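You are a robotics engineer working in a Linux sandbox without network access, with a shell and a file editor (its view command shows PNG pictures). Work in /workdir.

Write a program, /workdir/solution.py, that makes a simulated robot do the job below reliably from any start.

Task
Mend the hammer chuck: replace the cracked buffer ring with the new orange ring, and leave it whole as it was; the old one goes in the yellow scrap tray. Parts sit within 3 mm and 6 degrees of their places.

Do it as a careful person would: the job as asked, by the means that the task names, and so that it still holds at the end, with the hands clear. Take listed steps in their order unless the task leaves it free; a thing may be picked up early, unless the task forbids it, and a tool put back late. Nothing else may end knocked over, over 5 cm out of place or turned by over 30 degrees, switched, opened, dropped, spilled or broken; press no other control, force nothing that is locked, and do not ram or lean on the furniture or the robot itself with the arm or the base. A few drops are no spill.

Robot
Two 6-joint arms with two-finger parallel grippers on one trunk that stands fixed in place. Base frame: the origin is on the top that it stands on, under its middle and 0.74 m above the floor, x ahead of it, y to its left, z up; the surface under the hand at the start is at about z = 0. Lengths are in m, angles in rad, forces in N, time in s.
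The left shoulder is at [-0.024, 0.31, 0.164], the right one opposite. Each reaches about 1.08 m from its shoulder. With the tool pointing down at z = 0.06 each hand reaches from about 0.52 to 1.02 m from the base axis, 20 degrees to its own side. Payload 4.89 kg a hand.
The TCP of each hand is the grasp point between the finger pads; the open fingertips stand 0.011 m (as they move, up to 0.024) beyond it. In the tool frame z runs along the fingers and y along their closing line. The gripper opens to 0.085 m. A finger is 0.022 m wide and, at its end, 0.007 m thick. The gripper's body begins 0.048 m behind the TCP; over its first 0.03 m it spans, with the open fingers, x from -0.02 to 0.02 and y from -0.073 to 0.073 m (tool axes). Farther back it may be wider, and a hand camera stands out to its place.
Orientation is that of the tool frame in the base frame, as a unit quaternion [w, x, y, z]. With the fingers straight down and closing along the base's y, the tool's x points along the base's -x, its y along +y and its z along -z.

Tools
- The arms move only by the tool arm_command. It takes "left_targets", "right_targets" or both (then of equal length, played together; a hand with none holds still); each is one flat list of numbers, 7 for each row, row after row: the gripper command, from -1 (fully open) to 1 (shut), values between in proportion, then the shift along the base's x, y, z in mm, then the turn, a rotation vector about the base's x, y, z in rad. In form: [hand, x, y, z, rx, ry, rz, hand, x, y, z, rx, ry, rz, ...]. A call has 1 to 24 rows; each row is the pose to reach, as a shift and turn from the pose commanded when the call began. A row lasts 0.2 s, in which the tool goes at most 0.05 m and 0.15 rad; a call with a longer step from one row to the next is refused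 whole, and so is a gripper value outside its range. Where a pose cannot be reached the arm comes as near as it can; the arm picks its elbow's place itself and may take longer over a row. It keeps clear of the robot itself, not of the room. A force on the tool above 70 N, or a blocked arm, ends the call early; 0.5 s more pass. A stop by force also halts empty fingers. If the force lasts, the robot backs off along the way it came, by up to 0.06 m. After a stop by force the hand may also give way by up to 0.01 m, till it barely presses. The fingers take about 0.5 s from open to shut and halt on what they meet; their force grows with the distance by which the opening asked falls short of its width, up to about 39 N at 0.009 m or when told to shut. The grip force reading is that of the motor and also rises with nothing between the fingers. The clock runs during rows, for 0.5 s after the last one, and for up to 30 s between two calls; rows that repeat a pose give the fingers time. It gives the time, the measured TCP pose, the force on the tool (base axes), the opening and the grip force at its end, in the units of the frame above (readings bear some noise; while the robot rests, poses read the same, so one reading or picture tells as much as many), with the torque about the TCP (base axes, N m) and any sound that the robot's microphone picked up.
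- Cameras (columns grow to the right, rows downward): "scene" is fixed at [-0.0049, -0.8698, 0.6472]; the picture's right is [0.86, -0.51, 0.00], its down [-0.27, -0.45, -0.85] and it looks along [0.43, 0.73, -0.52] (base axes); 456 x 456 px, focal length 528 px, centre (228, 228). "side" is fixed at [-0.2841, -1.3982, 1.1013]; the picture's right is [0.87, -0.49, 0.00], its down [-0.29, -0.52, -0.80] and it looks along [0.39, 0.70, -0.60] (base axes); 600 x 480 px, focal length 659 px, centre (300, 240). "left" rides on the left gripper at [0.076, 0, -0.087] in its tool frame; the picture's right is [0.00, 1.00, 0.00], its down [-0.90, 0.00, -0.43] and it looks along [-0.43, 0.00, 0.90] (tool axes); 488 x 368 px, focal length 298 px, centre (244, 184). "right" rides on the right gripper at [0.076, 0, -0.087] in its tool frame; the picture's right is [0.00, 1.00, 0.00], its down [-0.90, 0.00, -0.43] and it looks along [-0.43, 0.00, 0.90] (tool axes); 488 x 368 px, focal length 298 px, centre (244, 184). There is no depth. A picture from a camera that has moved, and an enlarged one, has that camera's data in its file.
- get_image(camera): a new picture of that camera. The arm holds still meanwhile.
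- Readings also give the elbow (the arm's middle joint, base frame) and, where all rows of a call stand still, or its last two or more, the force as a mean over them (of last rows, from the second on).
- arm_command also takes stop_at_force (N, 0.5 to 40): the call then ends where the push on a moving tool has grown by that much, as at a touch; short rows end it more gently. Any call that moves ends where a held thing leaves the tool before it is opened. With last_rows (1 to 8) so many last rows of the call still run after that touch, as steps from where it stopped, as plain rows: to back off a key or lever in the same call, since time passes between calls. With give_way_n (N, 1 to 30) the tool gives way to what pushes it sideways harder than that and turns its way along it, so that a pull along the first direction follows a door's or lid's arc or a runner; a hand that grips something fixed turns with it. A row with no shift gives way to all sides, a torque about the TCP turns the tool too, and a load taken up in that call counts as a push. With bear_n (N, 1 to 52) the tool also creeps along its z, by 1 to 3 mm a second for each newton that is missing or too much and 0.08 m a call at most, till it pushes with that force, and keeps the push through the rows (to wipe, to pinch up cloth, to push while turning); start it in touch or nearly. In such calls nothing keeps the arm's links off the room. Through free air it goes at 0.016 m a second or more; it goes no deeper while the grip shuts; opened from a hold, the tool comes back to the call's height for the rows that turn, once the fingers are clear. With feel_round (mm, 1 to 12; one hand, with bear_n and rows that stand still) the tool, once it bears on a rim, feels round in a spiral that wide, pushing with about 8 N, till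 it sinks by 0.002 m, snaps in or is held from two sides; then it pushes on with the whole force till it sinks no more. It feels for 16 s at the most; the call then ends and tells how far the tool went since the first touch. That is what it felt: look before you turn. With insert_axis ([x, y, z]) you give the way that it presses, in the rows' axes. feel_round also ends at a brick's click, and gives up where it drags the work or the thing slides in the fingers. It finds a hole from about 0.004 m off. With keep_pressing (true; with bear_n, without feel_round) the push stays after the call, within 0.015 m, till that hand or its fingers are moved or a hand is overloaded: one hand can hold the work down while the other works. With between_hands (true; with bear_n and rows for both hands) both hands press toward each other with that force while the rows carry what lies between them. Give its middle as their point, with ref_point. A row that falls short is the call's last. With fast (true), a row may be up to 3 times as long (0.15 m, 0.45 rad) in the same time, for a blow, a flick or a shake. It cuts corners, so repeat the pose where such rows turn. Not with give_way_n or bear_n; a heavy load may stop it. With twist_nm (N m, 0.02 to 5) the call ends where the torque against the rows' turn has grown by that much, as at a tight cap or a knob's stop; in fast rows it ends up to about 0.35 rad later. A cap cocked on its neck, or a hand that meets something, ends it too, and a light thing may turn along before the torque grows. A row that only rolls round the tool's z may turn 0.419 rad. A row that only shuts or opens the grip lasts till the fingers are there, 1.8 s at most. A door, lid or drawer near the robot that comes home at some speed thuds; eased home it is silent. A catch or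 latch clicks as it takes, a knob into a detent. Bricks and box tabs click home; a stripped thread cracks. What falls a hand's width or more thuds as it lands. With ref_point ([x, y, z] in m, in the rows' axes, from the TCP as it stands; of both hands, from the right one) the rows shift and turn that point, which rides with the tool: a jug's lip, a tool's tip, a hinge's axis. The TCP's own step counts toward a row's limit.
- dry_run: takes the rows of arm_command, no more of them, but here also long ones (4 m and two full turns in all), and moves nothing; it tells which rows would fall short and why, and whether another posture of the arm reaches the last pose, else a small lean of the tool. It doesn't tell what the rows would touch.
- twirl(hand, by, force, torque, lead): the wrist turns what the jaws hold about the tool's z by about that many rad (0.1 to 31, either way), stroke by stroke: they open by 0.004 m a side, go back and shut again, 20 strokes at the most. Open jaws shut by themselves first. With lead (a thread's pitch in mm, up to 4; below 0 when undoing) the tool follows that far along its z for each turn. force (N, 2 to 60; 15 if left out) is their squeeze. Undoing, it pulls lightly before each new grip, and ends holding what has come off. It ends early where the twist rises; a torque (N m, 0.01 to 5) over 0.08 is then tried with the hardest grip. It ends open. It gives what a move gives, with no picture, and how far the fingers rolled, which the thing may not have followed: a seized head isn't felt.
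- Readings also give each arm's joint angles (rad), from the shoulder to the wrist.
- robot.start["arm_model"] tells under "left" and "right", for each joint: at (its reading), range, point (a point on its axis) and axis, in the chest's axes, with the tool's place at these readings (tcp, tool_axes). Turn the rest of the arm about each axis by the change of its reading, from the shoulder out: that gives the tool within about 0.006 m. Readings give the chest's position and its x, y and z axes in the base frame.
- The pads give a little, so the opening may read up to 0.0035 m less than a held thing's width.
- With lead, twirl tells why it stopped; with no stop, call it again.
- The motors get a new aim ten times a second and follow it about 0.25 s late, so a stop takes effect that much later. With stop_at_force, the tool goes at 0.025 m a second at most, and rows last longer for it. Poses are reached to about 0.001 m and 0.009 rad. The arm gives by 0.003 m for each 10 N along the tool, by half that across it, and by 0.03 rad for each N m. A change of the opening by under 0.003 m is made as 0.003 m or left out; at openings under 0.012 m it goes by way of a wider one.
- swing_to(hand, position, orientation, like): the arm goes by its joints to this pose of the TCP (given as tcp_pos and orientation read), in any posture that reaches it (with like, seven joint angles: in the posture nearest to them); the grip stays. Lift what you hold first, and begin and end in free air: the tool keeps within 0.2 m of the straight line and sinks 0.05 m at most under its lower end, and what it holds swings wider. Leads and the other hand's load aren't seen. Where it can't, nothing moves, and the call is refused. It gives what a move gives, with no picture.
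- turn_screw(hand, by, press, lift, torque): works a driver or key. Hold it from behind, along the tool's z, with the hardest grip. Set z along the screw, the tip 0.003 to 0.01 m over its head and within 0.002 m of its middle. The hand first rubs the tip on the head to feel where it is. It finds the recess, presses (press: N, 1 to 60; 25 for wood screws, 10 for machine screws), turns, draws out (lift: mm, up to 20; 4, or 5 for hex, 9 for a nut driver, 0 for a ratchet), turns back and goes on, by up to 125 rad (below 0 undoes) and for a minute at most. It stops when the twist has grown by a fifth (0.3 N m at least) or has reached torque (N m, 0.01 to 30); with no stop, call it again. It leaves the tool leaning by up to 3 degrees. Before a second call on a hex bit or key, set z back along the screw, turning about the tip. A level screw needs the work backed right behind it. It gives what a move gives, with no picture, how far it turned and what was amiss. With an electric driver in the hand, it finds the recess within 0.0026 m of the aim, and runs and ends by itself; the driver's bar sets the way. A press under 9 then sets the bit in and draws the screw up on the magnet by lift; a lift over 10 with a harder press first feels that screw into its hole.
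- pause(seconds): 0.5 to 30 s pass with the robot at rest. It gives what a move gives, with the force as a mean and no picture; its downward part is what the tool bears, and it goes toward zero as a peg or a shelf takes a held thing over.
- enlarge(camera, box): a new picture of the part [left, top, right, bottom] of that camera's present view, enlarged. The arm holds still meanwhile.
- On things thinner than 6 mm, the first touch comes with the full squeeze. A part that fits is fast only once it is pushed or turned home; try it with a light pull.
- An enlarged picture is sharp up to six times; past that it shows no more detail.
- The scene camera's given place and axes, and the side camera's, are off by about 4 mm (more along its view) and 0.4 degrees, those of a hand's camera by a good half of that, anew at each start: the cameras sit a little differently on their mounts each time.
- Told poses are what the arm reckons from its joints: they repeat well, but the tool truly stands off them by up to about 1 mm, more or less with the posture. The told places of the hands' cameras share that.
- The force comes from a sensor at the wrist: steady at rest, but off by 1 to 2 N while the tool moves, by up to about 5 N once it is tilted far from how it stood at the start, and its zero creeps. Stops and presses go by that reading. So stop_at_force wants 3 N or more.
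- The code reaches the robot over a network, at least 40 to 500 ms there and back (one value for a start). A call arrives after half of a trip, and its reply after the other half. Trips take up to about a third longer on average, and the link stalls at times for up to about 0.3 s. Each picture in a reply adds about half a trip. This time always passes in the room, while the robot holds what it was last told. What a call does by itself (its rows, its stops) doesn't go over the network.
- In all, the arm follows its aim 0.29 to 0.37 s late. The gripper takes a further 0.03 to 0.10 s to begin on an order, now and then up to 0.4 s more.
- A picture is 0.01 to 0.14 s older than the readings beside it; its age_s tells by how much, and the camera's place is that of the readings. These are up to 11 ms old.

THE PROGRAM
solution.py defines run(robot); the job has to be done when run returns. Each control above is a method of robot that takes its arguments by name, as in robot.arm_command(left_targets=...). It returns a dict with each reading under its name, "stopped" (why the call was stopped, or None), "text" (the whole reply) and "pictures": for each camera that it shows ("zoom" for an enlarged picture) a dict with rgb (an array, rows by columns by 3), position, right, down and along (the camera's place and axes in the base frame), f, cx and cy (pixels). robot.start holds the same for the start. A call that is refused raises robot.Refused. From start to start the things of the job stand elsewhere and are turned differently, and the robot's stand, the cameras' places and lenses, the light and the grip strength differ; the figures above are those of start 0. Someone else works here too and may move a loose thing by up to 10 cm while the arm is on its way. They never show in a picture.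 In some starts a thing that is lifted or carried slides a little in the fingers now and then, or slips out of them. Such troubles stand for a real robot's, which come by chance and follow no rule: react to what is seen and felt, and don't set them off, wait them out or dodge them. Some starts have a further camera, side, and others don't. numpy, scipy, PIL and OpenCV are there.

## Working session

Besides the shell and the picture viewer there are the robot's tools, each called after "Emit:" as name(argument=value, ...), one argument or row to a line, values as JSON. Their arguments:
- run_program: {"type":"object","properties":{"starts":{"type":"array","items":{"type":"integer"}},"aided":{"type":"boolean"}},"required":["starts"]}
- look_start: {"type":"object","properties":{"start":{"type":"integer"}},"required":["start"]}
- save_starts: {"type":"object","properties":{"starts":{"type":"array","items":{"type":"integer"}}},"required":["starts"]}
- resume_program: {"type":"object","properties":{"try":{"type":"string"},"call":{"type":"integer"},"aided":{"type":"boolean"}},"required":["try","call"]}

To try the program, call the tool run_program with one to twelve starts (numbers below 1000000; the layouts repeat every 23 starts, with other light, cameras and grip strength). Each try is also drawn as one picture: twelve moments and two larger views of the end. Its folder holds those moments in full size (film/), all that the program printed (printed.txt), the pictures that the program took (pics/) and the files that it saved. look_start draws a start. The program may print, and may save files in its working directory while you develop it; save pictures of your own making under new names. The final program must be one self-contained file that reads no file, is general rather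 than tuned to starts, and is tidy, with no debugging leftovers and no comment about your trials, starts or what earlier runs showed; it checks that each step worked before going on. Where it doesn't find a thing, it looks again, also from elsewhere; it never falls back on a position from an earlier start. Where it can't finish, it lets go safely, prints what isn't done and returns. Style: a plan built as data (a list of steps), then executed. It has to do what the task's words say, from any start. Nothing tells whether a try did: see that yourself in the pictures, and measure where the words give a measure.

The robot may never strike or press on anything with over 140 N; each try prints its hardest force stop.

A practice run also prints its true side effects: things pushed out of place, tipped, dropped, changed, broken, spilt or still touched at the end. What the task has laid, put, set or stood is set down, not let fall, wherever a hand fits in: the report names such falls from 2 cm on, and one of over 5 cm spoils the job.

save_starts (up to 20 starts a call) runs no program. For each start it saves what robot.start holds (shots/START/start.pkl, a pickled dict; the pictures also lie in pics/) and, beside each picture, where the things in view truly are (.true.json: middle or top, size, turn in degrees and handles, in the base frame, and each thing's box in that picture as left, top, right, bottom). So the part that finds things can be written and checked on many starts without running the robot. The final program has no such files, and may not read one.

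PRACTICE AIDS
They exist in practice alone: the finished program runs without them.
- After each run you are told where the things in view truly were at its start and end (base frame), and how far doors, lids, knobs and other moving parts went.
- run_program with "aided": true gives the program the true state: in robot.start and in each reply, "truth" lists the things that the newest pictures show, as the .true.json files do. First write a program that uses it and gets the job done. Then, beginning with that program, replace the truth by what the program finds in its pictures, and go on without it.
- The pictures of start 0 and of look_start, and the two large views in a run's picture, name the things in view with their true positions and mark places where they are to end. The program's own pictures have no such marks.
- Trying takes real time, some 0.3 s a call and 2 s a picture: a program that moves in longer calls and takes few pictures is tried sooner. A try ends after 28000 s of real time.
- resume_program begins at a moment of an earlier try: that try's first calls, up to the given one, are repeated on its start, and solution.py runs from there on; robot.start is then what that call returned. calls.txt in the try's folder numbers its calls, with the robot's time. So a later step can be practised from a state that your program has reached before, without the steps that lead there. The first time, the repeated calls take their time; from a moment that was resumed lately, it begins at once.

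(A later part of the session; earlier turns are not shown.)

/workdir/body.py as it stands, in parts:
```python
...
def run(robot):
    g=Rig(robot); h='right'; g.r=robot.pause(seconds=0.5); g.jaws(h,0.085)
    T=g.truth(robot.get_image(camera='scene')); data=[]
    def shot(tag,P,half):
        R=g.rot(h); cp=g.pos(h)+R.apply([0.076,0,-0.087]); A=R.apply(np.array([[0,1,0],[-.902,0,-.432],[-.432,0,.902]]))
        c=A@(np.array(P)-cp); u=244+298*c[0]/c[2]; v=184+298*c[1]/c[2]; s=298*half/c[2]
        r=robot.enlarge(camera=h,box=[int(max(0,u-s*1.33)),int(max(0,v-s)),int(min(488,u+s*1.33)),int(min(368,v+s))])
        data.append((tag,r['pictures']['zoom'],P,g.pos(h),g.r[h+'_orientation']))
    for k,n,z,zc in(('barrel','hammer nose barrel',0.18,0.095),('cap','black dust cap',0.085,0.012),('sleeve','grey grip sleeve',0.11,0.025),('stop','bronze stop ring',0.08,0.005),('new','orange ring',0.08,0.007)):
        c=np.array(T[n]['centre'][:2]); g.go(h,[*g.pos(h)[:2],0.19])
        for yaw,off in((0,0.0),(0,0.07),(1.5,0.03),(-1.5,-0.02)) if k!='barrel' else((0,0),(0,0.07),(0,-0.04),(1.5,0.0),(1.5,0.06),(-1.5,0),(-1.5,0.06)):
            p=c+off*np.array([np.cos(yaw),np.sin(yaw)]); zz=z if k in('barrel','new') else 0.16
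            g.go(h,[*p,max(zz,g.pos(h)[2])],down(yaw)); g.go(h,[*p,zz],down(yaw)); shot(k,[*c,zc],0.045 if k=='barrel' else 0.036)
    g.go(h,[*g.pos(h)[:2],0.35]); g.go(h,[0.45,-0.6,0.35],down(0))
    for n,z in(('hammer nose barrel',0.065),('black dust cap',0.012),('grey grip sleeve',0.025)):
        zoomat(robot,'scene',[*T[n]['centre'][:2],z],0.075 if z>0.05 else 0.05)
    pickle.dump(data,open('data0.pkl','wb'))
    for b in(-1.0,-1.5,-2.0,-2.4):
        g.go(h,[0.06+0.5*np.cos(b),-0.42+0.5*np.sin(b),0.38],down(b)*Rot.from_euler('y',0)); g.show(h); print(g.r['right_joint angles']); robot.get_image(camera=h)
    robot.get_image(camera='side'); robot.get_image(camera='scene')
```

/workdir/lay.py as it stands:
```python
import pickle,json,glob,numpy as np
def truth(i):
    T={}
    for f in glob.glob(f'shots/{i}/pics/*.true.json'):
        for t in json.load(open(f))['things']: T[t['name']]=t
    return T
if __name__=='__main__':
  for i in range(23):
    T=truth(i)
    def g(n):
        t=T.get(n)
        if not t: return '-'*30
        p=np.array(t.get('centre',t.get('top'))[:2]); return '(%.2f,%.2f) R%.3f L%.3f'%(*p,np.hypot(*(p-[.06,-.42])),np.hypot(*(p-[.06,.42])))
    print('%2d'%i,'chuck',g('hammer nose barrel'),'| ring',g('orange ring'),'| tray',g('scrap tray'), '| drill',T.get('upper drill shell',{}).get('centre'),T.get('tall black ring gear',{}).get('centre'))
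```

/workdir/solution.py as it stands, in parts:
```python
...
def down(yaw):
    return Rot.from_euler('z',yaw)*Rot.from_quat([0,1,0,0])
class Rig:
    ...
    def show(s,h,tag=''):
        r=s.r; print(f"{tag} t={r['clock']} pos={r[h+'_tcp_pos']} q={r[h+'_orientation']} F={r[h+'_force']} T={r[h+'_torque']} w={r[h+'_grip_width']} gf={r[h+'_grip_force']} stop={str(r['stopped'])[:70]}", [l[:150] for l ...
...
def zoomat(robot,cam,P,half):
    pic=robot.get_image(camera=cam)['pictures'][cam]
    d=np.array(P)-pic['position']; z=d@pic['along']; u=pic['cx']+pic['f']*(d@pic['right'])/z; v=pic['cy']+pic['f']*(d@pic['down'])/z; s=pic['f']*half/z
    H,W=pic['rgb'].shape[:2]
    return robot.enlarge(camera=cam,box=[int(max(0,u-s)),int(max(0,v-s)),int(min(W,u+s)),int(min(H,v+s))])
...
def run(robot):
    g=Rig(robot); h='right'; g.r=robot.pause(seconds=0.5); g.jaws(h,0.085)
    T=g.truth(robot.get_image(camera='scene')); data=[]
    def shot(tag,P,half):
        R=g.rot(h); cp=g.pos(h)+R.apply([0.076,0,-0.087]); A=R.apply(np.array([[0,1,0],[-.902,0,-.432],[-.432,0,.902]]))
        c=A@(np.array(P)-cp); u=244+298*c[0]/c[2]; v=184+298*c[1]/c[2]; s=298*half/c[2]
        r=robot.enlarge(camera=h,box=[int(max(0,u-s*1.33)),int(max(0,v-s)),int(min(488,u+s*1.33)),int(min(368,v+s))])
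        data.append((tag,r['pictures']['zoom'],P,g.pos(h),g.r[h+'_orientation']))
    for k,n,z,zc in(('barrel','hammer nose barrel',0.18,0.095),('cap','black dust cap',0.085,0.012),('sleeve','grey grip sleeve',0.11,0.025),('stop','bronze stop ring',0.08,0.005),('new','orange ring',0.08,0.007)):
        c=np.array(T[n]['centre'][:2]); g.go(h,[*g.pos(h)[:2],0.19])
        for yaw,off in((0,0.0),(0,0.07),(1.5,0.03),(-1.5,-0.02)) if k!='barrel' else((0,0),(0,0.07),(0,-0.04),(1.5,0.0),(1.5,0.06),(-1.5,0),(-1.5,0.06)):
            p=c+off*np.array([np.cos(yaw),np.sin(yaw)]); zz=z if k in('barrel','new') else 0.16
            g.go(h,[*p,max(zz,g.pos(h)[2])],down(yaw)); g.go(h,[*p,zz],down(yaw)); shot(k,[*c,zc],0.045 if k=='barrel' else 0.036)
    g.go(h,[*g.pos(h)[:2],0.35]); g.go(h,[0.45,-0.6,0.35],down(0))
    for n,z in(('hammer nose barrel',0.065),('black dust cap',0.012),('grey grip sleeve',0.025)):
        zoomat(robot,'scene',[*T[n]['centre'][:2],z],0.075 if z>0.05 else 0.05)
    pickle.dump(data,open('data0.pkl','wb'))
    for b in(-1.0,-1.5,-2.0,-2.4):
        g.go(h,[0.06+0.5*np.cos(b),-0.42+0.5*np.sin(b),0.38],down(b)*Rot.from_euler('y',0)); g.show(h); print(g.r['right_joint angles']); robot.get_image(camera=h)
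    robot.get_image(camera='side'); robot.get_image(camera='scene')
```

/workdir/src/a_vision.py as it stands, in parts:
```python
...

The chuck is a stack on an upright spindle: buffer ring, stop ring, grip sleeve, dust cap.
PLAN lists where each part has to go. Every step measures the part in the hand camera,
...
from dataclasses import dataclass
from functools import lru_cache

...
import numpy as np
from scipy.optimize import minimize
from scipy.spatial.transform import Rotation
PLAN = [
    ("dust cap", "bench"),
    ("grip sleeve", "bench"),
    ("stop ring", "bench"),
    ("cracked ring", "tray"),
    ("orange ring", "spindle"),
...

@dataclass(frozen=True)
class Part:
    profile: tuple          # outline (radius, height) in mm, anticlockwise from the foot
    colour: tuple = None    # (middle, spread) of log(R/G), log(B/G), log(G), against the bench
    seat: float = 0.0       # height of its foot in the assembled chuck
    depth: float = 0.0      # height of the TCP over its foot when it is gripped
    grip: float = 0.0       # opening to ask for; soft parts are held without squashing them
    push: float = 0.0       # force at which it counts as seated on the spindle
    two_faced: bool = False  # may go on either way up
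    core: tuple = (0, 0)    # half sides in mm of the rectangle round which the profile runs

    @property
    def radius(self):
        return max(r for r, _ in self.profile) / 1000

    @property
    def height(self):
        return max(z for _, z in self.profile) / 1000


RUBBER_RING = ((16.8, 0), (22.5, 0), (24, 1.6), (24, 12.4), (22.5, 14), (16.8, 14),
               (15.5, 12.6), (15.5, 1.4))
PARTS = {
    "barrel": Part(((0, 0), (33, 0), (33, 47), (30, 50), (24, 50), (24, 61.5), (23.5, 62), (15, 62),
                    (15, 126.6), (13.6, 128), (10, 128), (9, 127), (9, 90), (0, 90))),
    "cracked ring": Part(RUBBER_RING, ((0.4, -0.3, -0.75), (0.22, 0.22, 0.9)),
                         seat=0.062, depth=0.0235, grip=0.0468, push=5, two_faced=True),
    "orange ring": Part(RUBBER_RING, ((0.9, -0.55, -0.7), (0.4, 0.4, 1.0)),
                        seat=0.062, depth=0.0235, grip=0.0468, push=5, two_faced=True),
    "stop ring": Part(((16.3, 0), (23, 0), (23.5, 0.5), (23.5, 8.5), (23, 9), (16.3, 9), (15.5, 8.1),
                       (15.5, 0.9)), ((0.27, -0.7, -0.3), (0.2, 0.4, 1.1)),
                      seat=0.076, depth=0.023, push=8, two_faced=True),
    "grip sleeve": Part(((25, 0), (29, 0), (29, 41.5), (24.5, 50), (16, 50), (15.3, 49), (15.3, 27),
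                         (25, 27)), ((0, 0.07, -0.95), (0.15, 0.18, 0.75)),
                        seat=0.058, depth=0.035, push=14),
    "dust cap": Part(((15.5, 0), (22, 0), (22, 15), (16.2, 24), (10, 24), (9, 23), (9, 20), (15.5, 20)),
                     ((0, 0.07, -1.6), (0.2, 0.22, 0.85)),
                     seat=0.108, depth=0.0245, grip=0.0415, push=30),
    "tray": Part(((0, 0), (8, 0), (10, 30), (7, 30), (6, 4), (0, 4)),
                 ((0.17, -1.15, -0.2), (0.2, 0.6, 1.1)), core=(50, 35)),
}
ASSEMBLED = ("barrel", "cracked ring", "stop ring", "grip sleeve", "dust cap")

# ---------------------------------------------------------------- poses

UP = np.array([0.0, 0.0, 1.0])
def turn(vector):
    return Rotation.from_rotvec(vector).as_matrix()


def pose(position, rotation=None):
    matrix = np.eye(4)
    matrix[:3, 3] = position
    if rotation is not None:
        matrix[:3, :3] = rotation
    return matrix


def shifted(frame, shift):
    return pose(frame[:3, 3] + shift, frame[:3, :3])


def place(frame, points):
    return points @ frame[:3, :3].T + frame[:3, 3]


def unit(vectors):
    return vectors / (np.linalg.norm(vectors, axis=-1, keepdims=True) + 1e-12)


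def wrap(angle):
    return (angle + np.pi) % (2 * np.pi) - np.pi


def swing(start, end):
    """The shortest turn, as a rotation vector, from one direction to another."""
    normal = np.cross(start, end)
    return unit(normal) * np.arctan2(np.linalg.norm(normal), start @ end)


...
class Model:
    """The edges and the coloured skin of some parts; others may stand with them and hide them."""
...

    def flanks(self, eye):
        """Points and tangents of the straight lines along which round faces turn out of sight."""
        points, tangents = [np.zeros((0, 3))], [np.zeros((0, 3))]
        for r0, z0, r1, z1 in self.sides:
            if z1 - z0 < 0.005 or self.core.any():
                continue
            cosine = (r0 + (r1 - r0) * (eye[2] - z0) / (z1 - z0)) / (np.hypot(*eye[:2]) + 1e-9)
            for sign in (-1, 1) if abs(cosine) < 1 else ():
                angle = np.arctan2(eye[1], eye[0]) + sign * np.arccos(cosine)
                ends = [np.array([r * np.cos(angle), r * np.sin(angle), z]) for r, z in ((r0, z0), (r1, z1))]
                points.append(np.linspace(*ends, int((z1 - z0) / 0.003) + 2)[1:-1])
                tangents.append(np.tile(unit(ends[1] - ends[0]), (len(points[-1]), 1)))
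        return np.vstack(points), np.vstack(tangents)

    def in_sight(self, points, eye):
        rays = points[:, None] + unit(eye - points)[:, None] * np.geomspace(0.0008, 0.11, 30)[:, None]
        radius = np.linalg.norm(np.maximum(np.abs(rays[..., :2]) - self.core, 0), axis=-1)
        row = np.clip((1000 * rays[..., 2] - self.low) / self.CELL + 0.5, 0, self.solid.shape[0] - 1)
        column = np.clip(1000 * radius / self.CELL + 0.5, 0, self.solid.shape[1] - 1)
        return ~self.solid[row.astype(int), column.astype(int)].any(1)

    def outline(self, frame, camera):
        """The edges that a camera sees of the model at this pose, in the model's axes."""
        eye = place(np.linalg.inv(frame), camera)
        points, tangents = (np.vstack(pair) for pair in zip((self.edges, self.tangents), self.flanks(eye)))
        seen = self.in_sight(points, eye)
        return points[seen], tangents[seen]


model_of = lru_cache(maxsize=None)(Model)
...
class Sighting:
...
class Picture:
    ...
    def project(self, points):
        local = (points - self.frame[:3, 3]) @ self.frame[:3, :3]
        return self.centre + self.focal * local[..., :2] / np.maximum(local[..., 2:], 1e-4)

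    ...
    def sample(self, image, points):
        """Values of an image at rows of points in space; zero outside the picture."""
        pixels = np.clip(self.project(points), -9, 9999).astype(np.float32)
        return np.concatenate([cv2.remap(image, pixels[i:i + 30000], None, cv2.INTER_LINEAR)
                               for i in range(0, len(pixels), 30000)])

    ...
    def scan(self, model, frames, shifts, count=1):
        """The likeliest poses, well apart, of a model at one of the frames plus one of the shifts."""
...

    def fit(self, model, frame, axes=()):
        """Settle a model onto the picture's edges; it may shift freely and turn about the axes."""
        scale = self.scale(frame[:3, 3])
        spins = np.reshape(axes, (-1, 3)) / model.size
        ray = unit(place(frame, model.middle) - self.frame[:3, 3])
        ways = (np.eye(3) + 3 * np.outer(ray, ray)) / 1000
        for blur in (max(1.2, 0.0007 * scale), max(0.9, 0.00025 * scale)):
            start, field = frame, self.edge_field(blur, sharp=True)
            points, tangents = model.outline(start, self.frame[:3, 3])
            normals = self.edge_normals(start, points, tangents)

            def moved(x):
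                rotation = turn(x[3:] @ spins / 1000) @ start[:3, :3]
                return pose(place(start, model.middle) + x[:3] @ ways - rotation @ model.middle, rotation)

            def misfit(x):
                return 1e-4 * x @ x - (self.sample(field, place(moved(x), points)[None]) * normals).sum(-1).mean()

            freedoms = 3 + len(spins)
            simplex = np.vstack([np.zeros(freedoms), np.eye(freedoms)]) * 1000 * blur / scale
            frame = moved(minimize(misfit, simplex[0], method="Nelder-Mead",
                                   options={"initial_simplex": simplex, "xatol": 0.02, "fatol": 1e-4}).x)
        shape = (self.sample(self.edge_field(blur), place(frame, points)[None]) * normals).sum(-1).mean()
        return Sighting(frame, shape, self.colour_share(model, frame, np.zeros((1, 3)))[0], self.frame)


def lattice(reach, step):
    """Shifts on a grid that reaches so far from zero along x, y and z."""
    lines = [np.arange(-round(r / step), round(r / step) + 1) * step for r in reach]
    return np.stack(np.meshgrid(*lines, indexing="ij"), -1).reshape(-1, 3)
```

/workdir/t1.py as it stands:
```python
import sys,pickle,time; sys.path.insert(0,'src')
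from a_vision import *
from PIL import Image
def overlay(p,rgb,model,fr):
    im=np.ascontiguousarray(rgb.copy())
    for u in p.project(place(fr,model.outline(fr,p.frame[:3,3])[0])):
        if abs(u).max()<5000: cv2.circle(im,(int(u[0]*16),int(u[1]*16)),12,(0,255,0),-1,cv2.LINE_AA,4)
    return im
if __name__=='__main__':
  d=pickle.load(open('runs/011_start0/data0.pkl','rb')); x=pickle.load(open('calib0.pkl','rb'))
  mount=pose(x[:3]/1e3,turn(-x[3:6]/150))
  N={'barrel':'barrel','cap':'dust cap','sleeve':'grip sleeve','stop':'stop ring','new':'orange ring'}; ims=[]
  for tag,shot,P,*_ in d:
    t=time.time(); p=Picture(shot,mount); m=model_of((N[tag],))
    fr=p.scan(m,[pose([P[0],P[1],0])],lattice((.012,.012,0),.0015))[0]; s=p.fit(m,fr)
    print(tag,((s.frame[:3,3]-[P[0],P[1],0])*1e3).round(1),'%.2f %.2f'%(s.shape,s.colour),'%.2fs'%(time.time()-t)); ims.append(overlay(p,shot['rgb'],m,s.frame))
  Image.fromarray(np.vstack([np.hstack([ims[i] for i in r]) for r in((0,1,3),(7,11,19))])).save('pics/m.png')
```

View /workdir/pics/m.png

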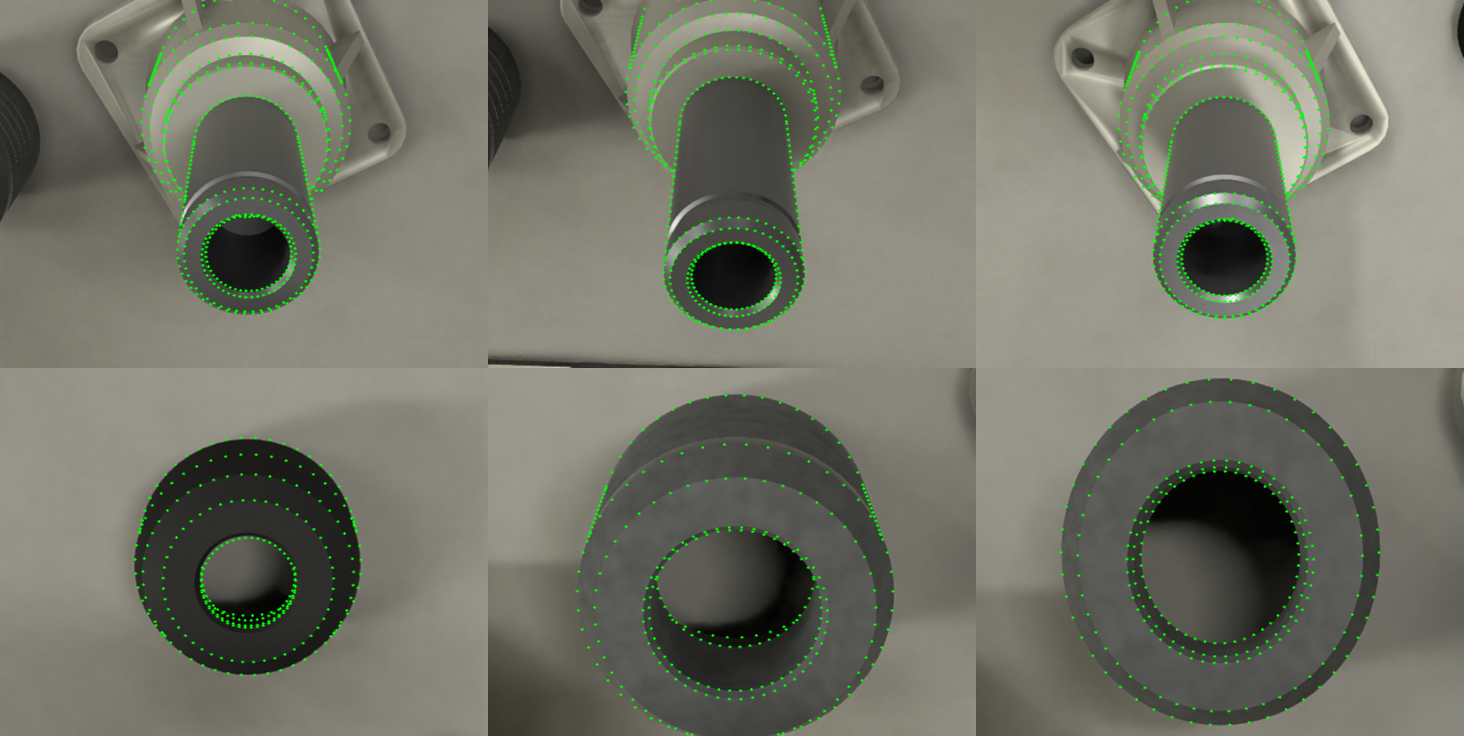

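```bash
cd /workdir && python3 - <<'E'
import re
s=open('src/a_vision.py').read()
s=s.replace("""RUBBER_RING = ((16.8, 0), (22.5, 0), (24, 1.6), (24, 12.4), (22.5, 14), (16.8, 14),""","""RUBBER_RING = ((16.6, 0), (22.4, 0), (24, 1.8), (24, 12.2), (22.4, 14), (16.6, 14),""")
s=s.replace("""((0, 0), (33, 0), (33, 47), (30, 50), (24, 50), (24, 61.5), (23.5, 62), (15, 62),
                    (15, 126.6), (13.6, 128),""","""((0, 0), (32, 0), (32, 46), (29, 50), (24, 50), (24, 61), (23, 62), (15, 62),
                    (15, 126.5), (13.5, 128),""")
s=s.replace("""((25, 0), (29, 0), (29, 41.5), (24.5, 50), (16, 50), (15.3, 49), (15.3, 27),
                         (25, 27))""","""((25, 0), (29, 0), (29, 42.4), (25, 50), (16.4, 50), (15.4, 48.6), (15.4, 27.5),
                         (25, 27.5))""")
s=s.replace("""((15.5, 0), (22, 0), (22, 15), (16.2, 24), (10, 24), (9, 23), (9, 20), (15.5, 20)),
                     (""","""((15.5, 0), (22, 0), (22, 14), (20, 21), (16, 24), (10, 24), (9, 23), (9, 20),
                      (15.5, 20)), (""")
open('src/a_vision.py','w').write(s)
E
cat runs/010_start0/pics/041_right.json | head -c 600; echo
cat > t3.py <<'E'
import sys,pickle,time,json; sys.path.insert(0,'src')
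from a_vision import *
from lay import truth
from PIL import Image
def load(f):
    j=json.load(open(f[:-4]+'.json')); j['rgb']=np.array(Image.open(f).convert('RGB')); return j
if __name__=='__main__':
  R={}
  for i in range(23):
    s=pickle.load(open(f'shots/{i}/start.pkl','rb')); T=truth(i)
    for cam,shot in s['pictures'].items():
        p=Picture(shot); tj=json.load(open(f'shots/{i}/pics/000_{cam}.true.json')); vis={t['name'] for t in tj['things']}
        for tn,n in(('orange ring','orange ring'),('yellow scrap tray','tray'),('black dust cap','dust cap'),('grey grip sleeve','grip sleeve')):
            if tn not in vis or cam=='side': continue
            t=T[tn]; m=model_of((n,),() if n in('tray','orange ring') else tuple(a for a in ASSEMBLED if a!=n)); fr=pose([*t['centre'][:2],t['foot_top_z'][0]],turn(UP*np.radians(t['yaw'])))
            sk=m.skins[n]; sk=sk[m.in_sight(sk,place(np.linalg.inv(fr),p.frame[:3,3]))]
            if not len(sk): continue
            b=p.scan(m,[fr],lattice((.009,.009,0),.0015))
            if not b: print('none',i,cam,n); continue
            g=p.fit(m,b[0]); 
            if g.shape<.4: continue
            v=p.sample(p.tones,place(g.frame,sk)[None])[0]-p.bench
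            R.setdefault(n,[]).append(np.r_[np.percentile(v,[15,50,85],axis=0).ravel(),g.shape,g.colour])
        R.setdefault('bench',[]).append(p.bench)
  np.set_printoptions(precision=2,suppress=True,linewidth=150)
  for n,v in R.items(): print(n,len(v)); print(np.percentile(v,[3,50,97],axis=0))
E
python3 t3.py
```

```text
{"position": [0.3173, -0.1455, 0.288], "right": [-0.003, 1.0, -0.001], "down": [0.8999, 0.003, 0.4361], "along": [0.4362, 0.0005, -0.8999], "f": 298.2, "cx": 244.0, "cy": 184.0, "age_s": 0.037}
none 0 right orange ring
none 0 right dust cap
none 0 right grip sleeve
none 0 left orange ring
none 1 right orange ring
none 1 right tray
none 1 right dust cap
none 1 right grip sleeve
none 1 left dust cap
none 1 left grip sleeve
none 2 right dust cap
none 2 right grip sleeve
none 3 right dust cap
none 3 right grip sleeve
none 3 left orange ring
none 3 left dust cap
none 3 left grip sleeve
none 4 right orange ring
none 4 right dust cap
none 4 left orange ring
none 4 left dust cap
none 4 left grip sleeve
none 5 right orange ring
none 5 left orange ring
none 5 left tray
none 5 left dust cap
none 6 right orange ring
none 6 right dust cap
none 6 right grip sleeve
none 6 left orange ring
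none 6 left tray
none 6 left dust cap
none 6 left grip sleeve
none 7 right orange ring
none 7 right dust cap
none 7 right grip sleeve
none 7 left orange ring
none 7 left tray
none 7 left dust cap
none 7 left grip sleeve
none 8 right orange ring
none 8 right tray
none 8 right dust cap
none 8 left orange ring
none 8 left tray
none 8 left dust cap
none 8 left grip sleeve
none 9 right orange ring
none 9 right dust cap
none 9 right grip sleeve
none 9 left orange ring
none 10 right orange ring
none 10 right dust cap
none 10 right grip sleeve
none 10 left orange ring
none 11 right dust cap
none 11 right grip sleeve
none 12 right orange ring
none 12 right dust cap
none 12 right grip sleeve
none 12 left orange ring
none 13 right orange ring
none 13 right dust cap
none 13 right grip sleeve
none 13 left orange ring
none 14 right dust cap
none 14 left orange ring
none 14 left tray
none 15 left orange ring
none 15 left tray
none 15 left dust cap
none 16 right orange ring
none 16 right dust cap
none 16 left orange ring
none 16 left tray
none 17 left tray
none 17 left dust cap
none 17 left grip sleeve
none 18 right orange ring
none 18 right dust cap
none 18 right grip sleeve
none 18 left orange ring
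none 19 left orange ring
none 19 left tray
none 19 left dust cap
none 19 left grip sleeve
none 20 right orange ring
none 20 right dust cap
none 20 right grip sleeve
none 20 left orange ring
none 21 right orange ring
none 21 right dust cap
none 21 right grip sleeve
none 21 left orange ring
none 22 right orange ring
none 22 right dust cap
none 22 right grip sleeve
none 22 left orange ring
none 22 left tray
none 22 left dust cap
none 22 left grip sleeve
orange ring 34
[[ 0.36 -0.79 -1.54  0.45 -0.55 -0.59  0.65 -0.45 -0.5   0.84  0.29]
 [ 0.57 -0.6  -1.1   0.66 -0.44 -0.45  0.77 -0.32 -0.39  0.88  0.65]
 [ 0.65 -0.44 -0.67  0.71 -0.21 -0.28  0.91 -0.16 -0.16  0.95  0.86]]
tray 45
[[-0.05 -1.45 -5.13  0.05 -1.14 -4.3   0.16 -0.9  -0.38  0.47  0.41]
 [ 0.14 -1.36 -0.58  0.16 -0.91 -0.26  0.19 -0.68 -0.12  0.9   0.83]
 [ 0.15 -0.91 -0.23  0.17 -0.07 -0.12  0.21  0.11  0.03  0.97  0.95]]
dust cap 39
[[-0.03 -0.06 -4.98 -0.01 -0.01 -1.31 -0.    0.03 -0.98  0.48  0.59]
 [-0.01  0.   -1.43 -0.    0.03 -1.08  0.01  0.04 -0.81  0.73  0.78]
 [ 0.    0.03 -1.23  0.01  0.04 -0.87  0.03  0.06 -0.49  0.87  0.9 ]]
grip sleeve 43
[[-0.04 -0.02 -5.17 -0.03 -0.   -0.94 -0.01  0.03 -0.76  0.43  0.53]
 [-0.03  0.   -0.87 -0.02  0.03 -0.72 -0.01  0.04 -0.5   0.83  0.92]
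 [-0.02  0.03 -0.65 -0.01  0.04 -0.53  0.01  0.09 -0.33  0.91  0.98]]
bench 92
[[-0.04 -0.14  4.97]
 [ 0.02 -0.09  5.15]
 [ 0.07 -0.03  5.32]]
```

```bash
cd /workdir && cat > t4.py <<'E'
import sys,glob; sys.path.insert(0,'src')
import a_vision as V
from t3 import *
from t1 import overlay
from dataclasses import replace
np.set_printoptions(precision=2,suppress=True,linewidth=150)
ims=[]
for st in(0,2,11,23,25,34,46,48):
    fs=sorted(glob.glob(f'runs/010_start{st}/pics/*_right.png')); T=truth(st%23); c=T['hammer nose barrel']['centre']
    for f,n,oth in((fs[3],'stop ring',('barrel','cracked ring')),(fs[4],'cracked ring',('barrel',))):
        sh=load(f); p=Picture(sh); b=model_of(('barrel',),(n,)); g=p.fit(b,p.scan(b,[pose([c[0],c[1],0])],lattice((.012,.012,0),.001))[0])
        m=model_of((n,),oth); fr=shifted(g.frame,UP*PARTS[n].seat); sk=m.skins[n]; sk=sk[m.in_sight(sk,place(np.linalg.inv(fr),p.frame[:3,3]))]
        v=p.sample(p.tones,place(fr,sk)[None])[0]-p.bench; h=p.fit(m,fr)
        print(st,n,np.percentile(v,[15,50,85],axis=0).T.ravel(),'%.2f %.2f'%(g.shape,h.shape),(h.frame-fr)[:3,3]*1e3)
# tray
sh=load('runs/010_start0/pics/000_right.png'); p=Picture(sh)
for prof,core in((((0,0),(8,0),(10,30),(7,30),(6,4),(0,4)),(50,35)),(((0,0),(10,0),(10,30),(7,30),(7,4),(0,4)),(50,35))):
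    V.PARTS['tray']=replace(PARTS['tray'],profile=prof,core=core); m=Model(('tray',))
    g=p.fit(m,p.scan(m,[pose([.471,-.37,0],turn(UP*1.57))],lattice((.01,.01,0),.001))[0],[UP]); print(g.frame[:3,3],g.shape)
    big=Picture(dict(sh,rgb=cv2.resize(sh['rgb'],None,fx=4,fy=4,interpolation=cv2.INTER_CUBIC),f=sh['f']*4,cx=976,cy=736))
    ims.append(overlay(big,cv2.resize(sh['rgb'],None,fx=4,fy=4,interpolation=cv2.INTER_CUBIC),m,g.frame)[200:650,1150:1750])
Image.fromarray(np.hstack(ims)).save('pics/m.png')
E
python3 t4.py
```

```text
0 stop ring [ 0.2   0.25  0.26 -0.61 -0.53 -0.32 -0.64 -0.46 -0.3 ] 0.83 0.90 [-0.26  0.24 -0.17]
0 cracked ring [ 0.14  0.23  0.24 -0.21 -0.18 -0.14 -0.9  -0.71 -0.59] 0.82 0.82 [-3.02  0.05  5.49]
2 stop ring [ 0.21  0.23  0.25 -0.61 -0.54 -0.36 -0.67 -0.46 -0.28] 0.81 0.88 [-0.25  0.17 -0.24]
2 cracked ring [ 0.12  0.22  0.24 -0.19 -0.17 -0.12 -0.88 -0.7  -0.54] 0.82 0.82 [-2.89 -0.39  5.81]
11 stop ring [ 0.21  0.23  0.25 -0.6  -0.54 -0.34 -0.74 -0.46 -0.25] 0.84 0.87 [-0.34  0.32  0.41]
11 cracked ring [ 0.14  0.22  0.24 -0.19 -0.18 -0.13 -0.92 -0.76 -0.54] 0.83 0.82 [-1.54  0.74  3.86]
23 stop ring [ 0.18  0.23  0.25 -0.59 -0.49 -0.33 -0.6  -0.42 -0.26] 0.80 0.89 [-0.12  0.24 -0.75]
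23 cracked ring [ 0.14  0.21  0.23 -0.18 -0.16 -0.1  -0.87 -0.7  -0.58] 0.79 0.82 [-1.77  0.44  4.33]
25 stop ring [ 0.2   0.24  0.28 -0.62 -0.59 -0.33 -0.63 -0.44 -0.28] 0.81 0.87 [-1.03  0.11  1.76]
25 cracked ring [ 0.16  0.23  0.25 -0.23 -0.19 -0.17 -0.94 -0.72 -0.59] 0.81 0.78 [-3.28  0.36  5.71]
34 stop ring [ 0.21  0.25  0.27 -0.6  -0.57 -0.34 -0.72 -0.47 -0.27] 0.84 0.87 [-0.21  0.33 -0.17]
34 cracked ring [ 0.15  0.21  0.23 -0.21 -0.18 -0.14 -0.98 -0.8  -0.63] 0.83 0.80 [-0.86 -0.03  2.77]
46 stop ring [ 0.21  0.24  0.26 -0.61 -0.6  -0.33 -0.66 -0.4  -0.28] 0.82 0.89 [-0.74 -0.12  1.03]
46 cracked ring [ 0.17  0.23  0.24 -0.2  -0.18 -0.13 -0.85 -0.72 -0.57] 0.81 0.82 [-3.29 -0.11  7.59]
48 stop ring [ 0.2   0.24  0.26 -0.61 -0.56 -0.35 -0.68 -0.43 -0.29] 0.82 0.87 [-0.28  0.19 -0.09]
48 cracked ring [ 0.13  0.23  0.24 -0.2  -0.17 -0.14 -0.9  -0.75 -0.57] 0.81 0.83 [-2.86  0.38  5.71]
[ 0.47 -0.37  0.  ] 0.9493798765954646
[ 0.47 -0.37 -0.  ] 0.9679985160020984
```

View /workdir/pics/m.png

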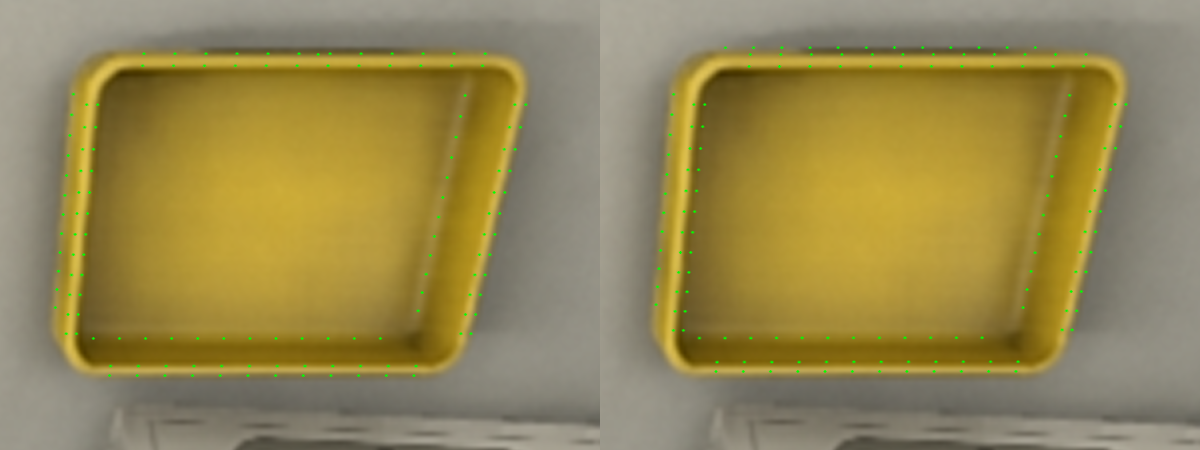

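```bash
cd /workdir && cat runs/*/printed.txt | grep -o "stop=[^[]*" | sed 's/[0-9.]\+/N/g' | sort | uniq -c | sort -rn | head; cat runs/*/printed.txt | grep -o "\['[a-z][^]]*\]" | sed 's/[0-9.]\+/N/g' | sort | uniq -c | sort -rn | head -12; grep -h -i "cap" runs/010_start0/printed.txt | cut -c1-260 | head -12; grep -h -A1 SLID runs/010_start*/printed.txt | cut -c1-170 | head -20
```

```text
    238 stop=None 
     44 stop=stopped in row N (right hand): the force on the tool changed by as muc 
     12 stop=stopped in row N (right hand): the force on the tool changed by as mu 
      2 stop=stopped in row N (right hand): the held thing left the tool; the comm 
      2 stop=stopped in row N (right hand): the force on the tool passed its limit  
      2 stop=stopped in row N (right hand): the force on the tool changed by as much as was asked; the commanded pose now lies on the row's line, as far along as the tool got 
     37 ['stops so far: N, the hardest at N N']
     12 ['heard: pop']
      8 ['heard: snap']
      4 ['heard: thud']
      2 ['heard: snap', 'stops so far: N, the hardest at N N']
      1 ['stopped', 'text', 'taken', 'truth', 'pictures']
      1 ['stopped', 'text', 'clock', 'left_tcp_pos', 'left_orientation', 'left_force', 'left_torque', 'left_grip_width', 'left_grip_force', 'left_joint angles', 'left_elbow', 'right_tcp_pos', 'right_orientation', 'right_force', 'right_torque', 'right_grip_width', 'right_grip_force', 'right_joint angles', 'right_elbow', "left joints allow a turn about the tool's z of", 'chest position', 'chest axes', 'truth', 'pictures']
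grip cap t=14.2 pos=[0.3937, -0.1448, 0.1325] q=[0.0, 0.003, 1.0, 0.0] F=[0.1, -0.3, 0.0] T=[0.02, 0.02, 0.01] w=0.0441 gf=38.8 stop=None []
lifted cap t=17.2 pos=[0.3943, -0.1452, 0.1744] q=[0.0, 0.003, 1.0, 0.0] F=[0.1, 0.2, -0.8] T=[-0.05, 0.01, 0.0] w=0.0441 gf=38.3 stop=None []
set cap t=23.0 pos=[0.2899, -0.1602, 0.0245] q=[-0.001, -0.001, 1.0, 0.0] F=[0.5, 0.0, 0.3] T=[-0.04, 0.08, 0.01] w=0.0435 gf=38.3 stop=stopped in row 6 (right hand): the force on the tool changed by as muc []
grip cap t=190.2 pos=[0.2898, -0.1609, 0.0246] q=[0.003, 0.002, 1.0, 0.0] F=[0.4, -0.5, 0.0] T=[0.03, 0.07, 0.01] w=0.0319 gf=35.9 stop=None []
lifted cap t=195.5 pos=[0.2896, -0.1605, 0.1743] q=[0.003, 0.002, 1.0, 0.0] F=[-0.4, 0.0, -0.9] T=[0.0, -0.07, -0.01] w=0.0319 gf=36.4 stop=None []
over cap t=199.0 pos=[0.3945, -0.1451, 0.1589] q=[0.003, 0.002, 1.0, -0.001] F=[0.4, -0.3, 0.1] T=[0.03, 0.06, 0.01] w=0.0372 gf=40.4 stop=None []
in cap t=200.9 pos=[0.3941, -0.145, 0.1486] q=[0.002, 0.002, 1.0, -0.001] F=[-0.6, 0.1, 0.5] T=[0.0, 0.03, 0.0] w=0.0435 gf=39.1 stop=stopped in row 5 (right hand): the force on the tool changed by as muc []
      {'name': 'black dust cap', 'centre': [0.394, -0.145, 0.137], 'size': [0.044, 0.044, 0.024], 'yaw': -68.0, 'tilt': 0, 'foot_top_z': [0.125, 0.149]}
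press cap t=203.1 pos=[0.394, -0.1451, 0.1361] q=[0.003, 0.002, 1.0, -0.001] F=[-0.1, -0.1, -0.5] T=[-0.01, -0.01, 0.01] w=0.0435 gf=38.5 stop=None []
      {'name': 'black dust cap', 'centre': [0.394, -0.145, 0.125], 'size': [0.044, 0.044, 0.024], 'yaw': -68.0, 'tilt': 0, 'foot_top_z': [0.113, 0.137]}
  ** call 117 arm_command 205.1 SLID black dust cap [ 0.      0.0001 -0.0111] -> [ 0.      0.0001 -0.0141] tilt 0 at [0.394, -0.145, 0.122] w 0.0583 0.1 None
{'name': 'black dust cap', 'centre': [0.394, -0.145, 0.122], 'size': [0.044, 0.044, 0.024], 'yaw': -68.0, 'tilt': 0, 'foot_top_z': [0.11, 0.134]}
  ** call 52 arm_command 87.0 SLID cracked buffer ring [ 0.0004  0.     -0.0168] -> [ 0.0004 -0.0005 -0.0217] tilt 2 at [0.394, -0.146, 0.152] w 0.0471 0.3 None
lifted old t=87.0 pos=[0.3936, -0.1455, 0.1737] q=[-0.002, 0.002, 1.0, -0.002] F=[0.3, -0.6, -0.9] T=[0.08, 0.04, -0.01] w=0.0471 gf=0.3 stop=None []
  ** call 55 arm_command 93.3 SLID cracked buffer ring [ 0.0002  0.0002 -0.0233] -> [ 0.     -0.0005 -0.0142] tilt 0 at [0.471, -0.37, 0.011] w 0.0471 1.3 stopped in row 
set old t=93.3 pos=[0.471, -0.3695, 0.0252] q=[0.002, -0.002, 1.0, 0.0] F=[0.7, -0.5, 1.2] T=[0.07, 0.08, 0.01] w=0.0471 gf=1.3 stop=stopped in row 6 (right hand): the fo
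--
  ** call 70 arm_command 121.4 SLID orange ring [-0.0002  0.0004 -0.0164] -> [-0.0004  0.0003 -0.0144] tilt 0 at [0.394, -0.145, 0.069] w 0.0481 2.0 None
in new t=121.4 pos=[0.3944, -0.1453, 0.0834] q=[0.001, 0.002, 1.0, 0.001] F=[0.1, -0.1, -0.8] T=[0.01, 0.03, 0.01] w=0.0481 gf=2.0 stop=None []
--
  ** call 117 arm_command 205.1 SLID black dust cap [ 0.      0.0001 -0.0111] -> [ 0.      0.0001 -0.0141] tilt 0 at [0.394, -0.145, 0.122] w 0.0583 0.1 None
{'name': 'hammer nose barrel', 'centre': [0.394, -0.145, 0.064], 'size': [0.092, 0.092, 0.128], 'yaw': -63.0, 'tilt': 0, 'foot_top_z': [0.0, 0.128]}
--
  ** call 52 arm_command 75.6 SLID cracked buffer ring [ 0.0012 -0.0003 -0.0159] -> [ 0.001  -0.0004 -0.019 ] tilt 1 at [0.299, -0.196, 0.154] w 0.0475 0.5 None
lifted old t=75.6 pos=[0.298, -0.1956, 0.173] q=[0.0, 0.003, 1.0, 0.001] F=[0.3, 0.3, -1.0] T=[-0.03, 0.02, -0.01] w=0.0475 gf=0.5 stop=None []
  ** call 55 arm_command 81.2 SLID cracked buffer ring [ 0.0009 -0.0005 -0.0193] -> [ 0.0005 -0.0002 -0.0146] tilt 0 at [0.447, -0.256, 0.011] w 0.048 1.4 stopped in row 
set old t=81.2 pos=[0.4465, -0.2558, 0.0256] q=[0.001, -0.002, 1.0, -0.001] F=[0.5, -0.3, 0.7] T=[0.0, 0.07, -0.01] w=0.048 gf=1.4 stop=stopped in row 6 (right hand): the
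--
  ** call 66 arm_command 98.9 SLID orange ring [ 0.0002  0.0003 -0.0322] -> [ 0.0006 -0.0002 -0.1658] tilt 0 at [0.446, -0.368, 0.007] w 0.0475 0.1 None
  ** call 66 arm_command 98.9 MOVED cracked buffer ring [0.446, -0.368, 0.025] -> [0.446, -0.368, 0.158] tilt 0 yaw -88.0 -88.0
--
  ** call 67 arm_command 100.9 SLID orange ring [ 0.0006 -0.0002 -0.1658] -> [ 0.1471 -0.1725 -0.1663] tilt 0 at [0.446, -0.368, 0.007] w 0.0475 0.9 None
```

```bash
cd /workdir && python3 - <<'E'
s=open('src/a_vision.py').read()
a=s.index('@dataclass(frozen=True)'); b=s.index('# ---------------------------------------------------------------- poses')
s=s[:a]+'''@dataclass(frozen=True)
class Part:
    profile: tuple           # outline (radius, height) in mm, anticlockwise from the foot
    colour: tuple = None     # (middle, spread) of log(R/G), log(B/G), log(G), against the bench
    seat: float = 0.0        # height of its foot in the assembled chuck
    depth: float = 0.0       # height of the TCP over its foot when it is gripped
    grip: float = 0.0        # opening to ask for; soft parts are held without squashing them
    push: float = 0.0        # most force with which it is slid onto the spindle
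    snap: float = 0.0        # force that presses it home, if it is a push fit
    two_faced: bool = False  # may go on either way up
    core: tuple = (0, 0)     # half sides in mm of the rectangle round which the profile runs

    @property
    def radius(self):
        return max(r for r, _ in self.profile) / 1000

    @property
    def height(self):
        return max(z for _, z in self.profile) / 1000


RUBBER_RING = dict(
    profile=((16.6, 0), (22.4, 0), (24, 1.8), (24, 12.2), (22.4, 14), (16.6, 14), (15.5, 12.6), (15.5, 1.4)),
    seat=0.062, depth=0.0235, grip=0.0468, push=6, two_faced=True)
PARTS = {
    "barrel": Part(
        profile=((0, 0), (32, 0), (32, 46), (29, 50), (24, 50), (24, 61), (23, 62), (15, 62), (15, 126.5),
                 (13.5, 128), (10, 128), (9, 127), (9, 90), (0, 90))),
    "cracked ring": Part(colour=((0.22, -0.18, -0.75), (0.17, 0.17, 0.9)), **RUBBER_RING),
    "orange ring": Part(colour=((0.68, -0.44, -0.65), (0.36, 0.4, 1.2)), **RUBBER_RING),
    "stop ring": Part(
        profile=((16.3, 0), (23, 0), (23.5, 0.5), (23.5, 8.5), (23, 9), (16.3, 9), (15.5, 8.1), (15.5, 0.9)),
        colour=((0.24, -0.57, -0.4), (0.17, 0.33, 1.2)), seat=0.076, depth=0.023, push=8, two_faced=True),
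    "grip sleeve": Part(
        profile=((25, 0), (29, 0), (29, 42.4), (25, 50), (16.4, 50), (15.4, 48.6), (15.4, 27.5), (25, 27.5)),
        colour=((-0.02, 0.03, -0.95), (0.13, 0.14, 0.75)), seat=0.058, depth=0.035, push=14),
    "dust cap": Part(
        profile=((15.5, 0), (22, 0), (22, 14), (20, 21), (16, 24), (10, 24), (9, 23), (9, 20), (15.5, 20)),
        colour=((0, 0.03, -1.4), (0.14, 0.15, 0.85)), seat=0.108, depth=0.0245, grip=0.0415, push=10, snap=32),
    "tray": Part(
        profile=((0, 0), (10, 0), (10, 30), (7, 30), (7, 4), (0, 4)), core=(50, 35),
        colour=((0.16, -1.05, -0.35), (0.16, 0.65, 1.0))),
}
ASSEMBLED = ("barrel", "cracked ring", "stop ring", "grip sleeve", "dust cap")
TRAY_FLOOR = 0.004


'''+s[b:]
s=s.replace('''    def fit(self, model, frame, axes=()):
        """Settle a model onto the picture's edges; it may shift freely and turn about the axes."""
        scale = self.scale(frame[:3, 3])
        spins = np.reshape(axes, (-1, 3)) / model.size
        ray = unit(place(frame, model.middle) - self.frame[:3, 3])
        ways = (np.eye(3) + 3 * np.outer(ray, ray)) / 1000
''','''    def fit(self, model, frame, axes=(), slide=None):
        """Settle a model onto the picture's edges. It may turn about the axes, and shift
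        freely or only along slide."""
        scale = self.scale(frame[:3, 3])
        spins = np.reshape(axes, (-1, 3)) / model.size / 1000
        ray = unit(place(frame, model.middle) - self.frame[:3, 3])
        ways = (np.eye(3) + 3 * np.outer(ray, ray) if slide is None else slide[None]) / 1000
''')
s=s.replace('''                rotation = turn(x[3:] @ spins / 1000) @ start[:3, :3]
                return pose(place(start, model.middle) + x[:3] @ ways - rotation @ model.middle, rotation)
''','''                rotation = turn(x[len(ways):] @ spins) @ start[:3, :3]
                return model.centred(place(start, model.middle) + x[:len(ways)] @ ways, rotation)
''')
s=s.replace("freedoms = 3 + len(spins)","freedoms = len(ways) + len(spins)")
s=s.replace('''    def flanks(self, eye):''','''    def centred(self, middle, rotation):
        return pose(middle - rotation @ self.middle, rotation)

    def lying(self, point, rotation):
        """The pose in which it rests, turned like this, with its middle over a point."""
        frame = self.centred(point, rotation)
        return shifted(frame, UP * (point[2] - place(frame, self.edges)[:, 2].min()))

    def flanks(self, eye):''')
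s=s.replace('''            points, tangents = model.outline(start, self.frame[:3, 3])
            normals''','''            points, tangents = model.outline(start, self.frame[:3, 3])
            if len(points) < 10:
                return Sighting(frame, 0, 0, self.frame)
            normals''')
s=s.replace('''def lattice(reach, step):''','''def rests(name):
    """The attitudes in which a thing can come to rest."""
    if name == "barrel":
        return [np.eye(3)]
    if name == "tray":
        return [turn(UP * yaw) for yaw in np.arange(0, np.pi, 0.13)]
    upright = [np.eye(3)] if PARTS[name].two_faced else [np.eye(3), turn([np.pi, 0, 0])]
    yaws = np.arange(0, len(upright) * np.pi, np.pi / 10)
    return upright + [turn(UP * yaw) @ turn([0, np.pi / 2, 0]) for yaw in yaws]


def lattice(reach, step):''')
open('src/a_vision.py','w').write(s)
E
cat > src/b_arm.py <<'E'


class Bench:
    """A map of where the bench top has been seen to be bare."""

    CELL = 0.005

    def __init__(self):
        x, y = np.meshgrid(np.arange(0, 0.68, self.CELL), np.arange(-0.8, 0.3, self.CELL), indexing="ij")
        self.points = np.dstack([x, y, 0 * x])
        self.bare = np.zeros(x.shape, np.uint8)

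    def plain_in(self, picture):
        tones = picture.tones - picture.bench
        slope = np.hypot(*np.gradient(cv2.GaussianBlur(tones[..., 2], (0, 0), 1.2)))
        chroma = np.abs(cv2.blur(tones[..., :2], (5, 5))).max(-1)
        plain = (chroma < 0.075) & (tones[..., 2] > -0.6) & (slope < 0.022)
        plain = cv2.erode(plain.astype(np.float32), np.ones((3, 3)))
        return (picture.sample(plain, self.points) > 0.9).astype(np.uint8)

    def note(self, picture):
        """Add the wide plain patches of a picture; narrow ones may be paper or a thing's face."""
        disc = cv2.getStructuringElement(cv2.MORPH_ELLIPSE, (13, 13))
        self.bare |= cv2.morphologyEx(self.plain_in(picture), cv2.MORPH_OPEN, disc, borderValue=0)

    def confirm(self, picture, spot, radius):
        """Whether a spot is still bare; the map takes the answer over."""
        inside = np.linalg.norm(self.points - spot, axis=-1) < radius
        still_bare = self.plain_in(picture)[inside].mean() > 0.97
        self.bare[inside] = still_bare
        return still_bare

    def gap_to(self, posts):
        gap = np.full(self.bare.shape, np.inf)
        for x, y, radius, _ in posts:
            gap = np.minimum(gap, np.linalg.norm(self.points - [x, y, 0], axis=-1) - radius)
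        return gap

    def room(self, posts):
        """For each cell, the distance to the nearest thing or unseen place."""
        return np.minimum(cv2.distanceTransform(self.bare, cv2.DIST_L2, 5) * self.CELL, self.gap_to(posts))

    def strangers(self, posts):
        """Posts for whatever else may stand on the bench: the wider a patch, the taller."""
        unknown = (self.bare == 0) & (self.gap_to(posts) > 0.02)
        tops = np.minimum(2 * cv2.distanceTransform(unknown.astype(np.uint8), cv2.DIST_L2, 5) * self.CELL, 0.15)
        cells = np.dstack([self.points[..., :2], np.full(tops.shape, 2 * self.CELL), tops])
        return cells[::3, ::3][unknown[::3, ::3]]


# ---------------------------------------------------------------- the arms

DOWN = np.diag([-1.0, 1.0, -1.0])   # fingers straight down, hand camera on the robot's side
TRAVEL_HEIGHT = 0.19                # the TCP and any held part clear the chuck
SURVEY_HEIGHT = 0.33
WIDE_OPEN = 0.085
FINGER_REACH = 0.0215               # from the TCP to the fingertips, at the width of a ring
PAD = 0.0165                        # from the TCP to where the pads meet a part
LEAN_RANGE = (-0.55, 1.06)          # about the closing line; below it the camera meets the bench


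class Trouble(Exception):
    """A step went wrong in a way that another look and another attempt may put right."""


class Slipped(Trouble):
    """The held part has left the fingers."""


def attitude(yaw, lean=0.0, tilt=(0, 0, 0)):
    return turn(tilt) @ turn(UP * yaw) @ DOWN @ turn([0, lean, 0])


def yaw_and_tilt(frame):
    tilt = swing(-UP, frame[:3, 2])
    level = turn(-tilt) @ frame[:3, :3] @ DOWN
    return np.arctan2(level[1, 0], level[0, 0]), tilt


def off_the_floor(tool, floor):
    """The tool pose, raised if need be so that no fingertip touches the floor."""
    tips = place(tool, np.array([[x, y, FINGER_REACH] for x in (-0.011, 0.011) for y in (-0.031, 0.031)]))
    return shifted(tool, UP * max(0, floor + 0.001 - tips[:, 2].min()))


def clearance(tools, opening, posts):
    """The least gap between the hand, at any of these poses, and posts (x, y, radius, top)."""
    half = opening / 2
    balls = np.array([(0, 0, -0.085, 0.04), (0, 0, -0.14, 0.045), (0, 0, -0.242, 0.06)] + [
        (x, side * y, z, radius) for side in (-1, 1) for x, y, z, radius in (
            (0, half + 0.001, 0.011, 0.01), (0, half + 0.008, -0.022, 0.016), (0, 0.05, -0.063, 0.024),
            (0.076, 0.012, -0.1, 0.028))])
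    centres = np.vstack([place(tool, balls[:, :3]) for tool in tools])[:, None]
    beside = np.linalg.norm(centres[..., :2] - posts[:, :2], axis=-1) - posts[:, 2]
    over = centres[..., 2] - posts[:, 3]
    gaps = np.hypot(np.maximum(beside, 0), np.maximum(over, 0)) + np.minimum(np.maximum(beside, over), 0)
    return (gaps - np.tile(balls[:, 3], len(tools))[:, None]).min(initial=1.0)


class Arm:
    WRIST, OFFSET, LINK = 0.242, 0.134, 0.1   # wrist behind the TCP, beside the arm's plane, last link
    SPAN = (0.17, 0.803)                      # from the shoulder to the end of the forearm
    PARKS = {"left": (-0.45, 0.4, 0.36), "right": (-2.5, 0.45, 0.4)}   # bearing, radius, height

    def __init__(self, robot, side):
        self.robot, self.side, self.reading = robot, side, robot.start
        self.sign = 1 if side == "right" else -1
        self.shoulder = np.add(robot.start["chest position"], robot.start["arm_model"][side]["point"][0])
        self.opening = WIDE_OPEN
        self.mount = None            # how the hand camera truly sits, once that is measured
        self.headings = (-2.9, 2.9)
        self.folded = abs(wrap(self.posture(self.tool)[0] - self.heading)) > 0.5   # reaches over its back

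    @property
    def tool(self):
        w, x, y, z = self.reading[f"{self.side}_orientation"]
        return pose(self.reading[f"{self.side}_tcp_pos"], Rotation.from_quat([x, y, z, w]).as_matrix())

    @property
    def heading(self):
        return self.sign * self.reading[f"{self.side}_joint angles"][0]

    @property
    def width(self):
        return self.reading[f"{self.side}_grip_width"]

    def posts(self):
        """The arm's foot and its shoulder housing, which stands out to one side."""
        housing = self.shoulder + turn(UP * self.heading) @ [0, 0.14 * self.sign, 0]
        return [(*self.shoulder[:2], 0.08, 0.25), (*housing[:2], 0.07, 0.25)]

    def mind(self, chuck):
        """Keep the shoulder housing from sweeping over a chuck that stands close by."""
        x, y, _ = chuck - self.shoulder
        barred = np.arctan2(y, x) - self.sign * np.pi / 2
        if np.hypot(x, y) > 0.24:
            self.headings = (-2.9, 2.9)
        elif self.heading > barred:
            self.headings = (min(barred + 0.9, self.heading), 2.9)
        else:
            self.headings = (-2.9, max(barred - 0.9, self.heading))

    def posture(self, frame):
        """Heading of the arm's plane, span of its two long links, and the wrist's radius."""
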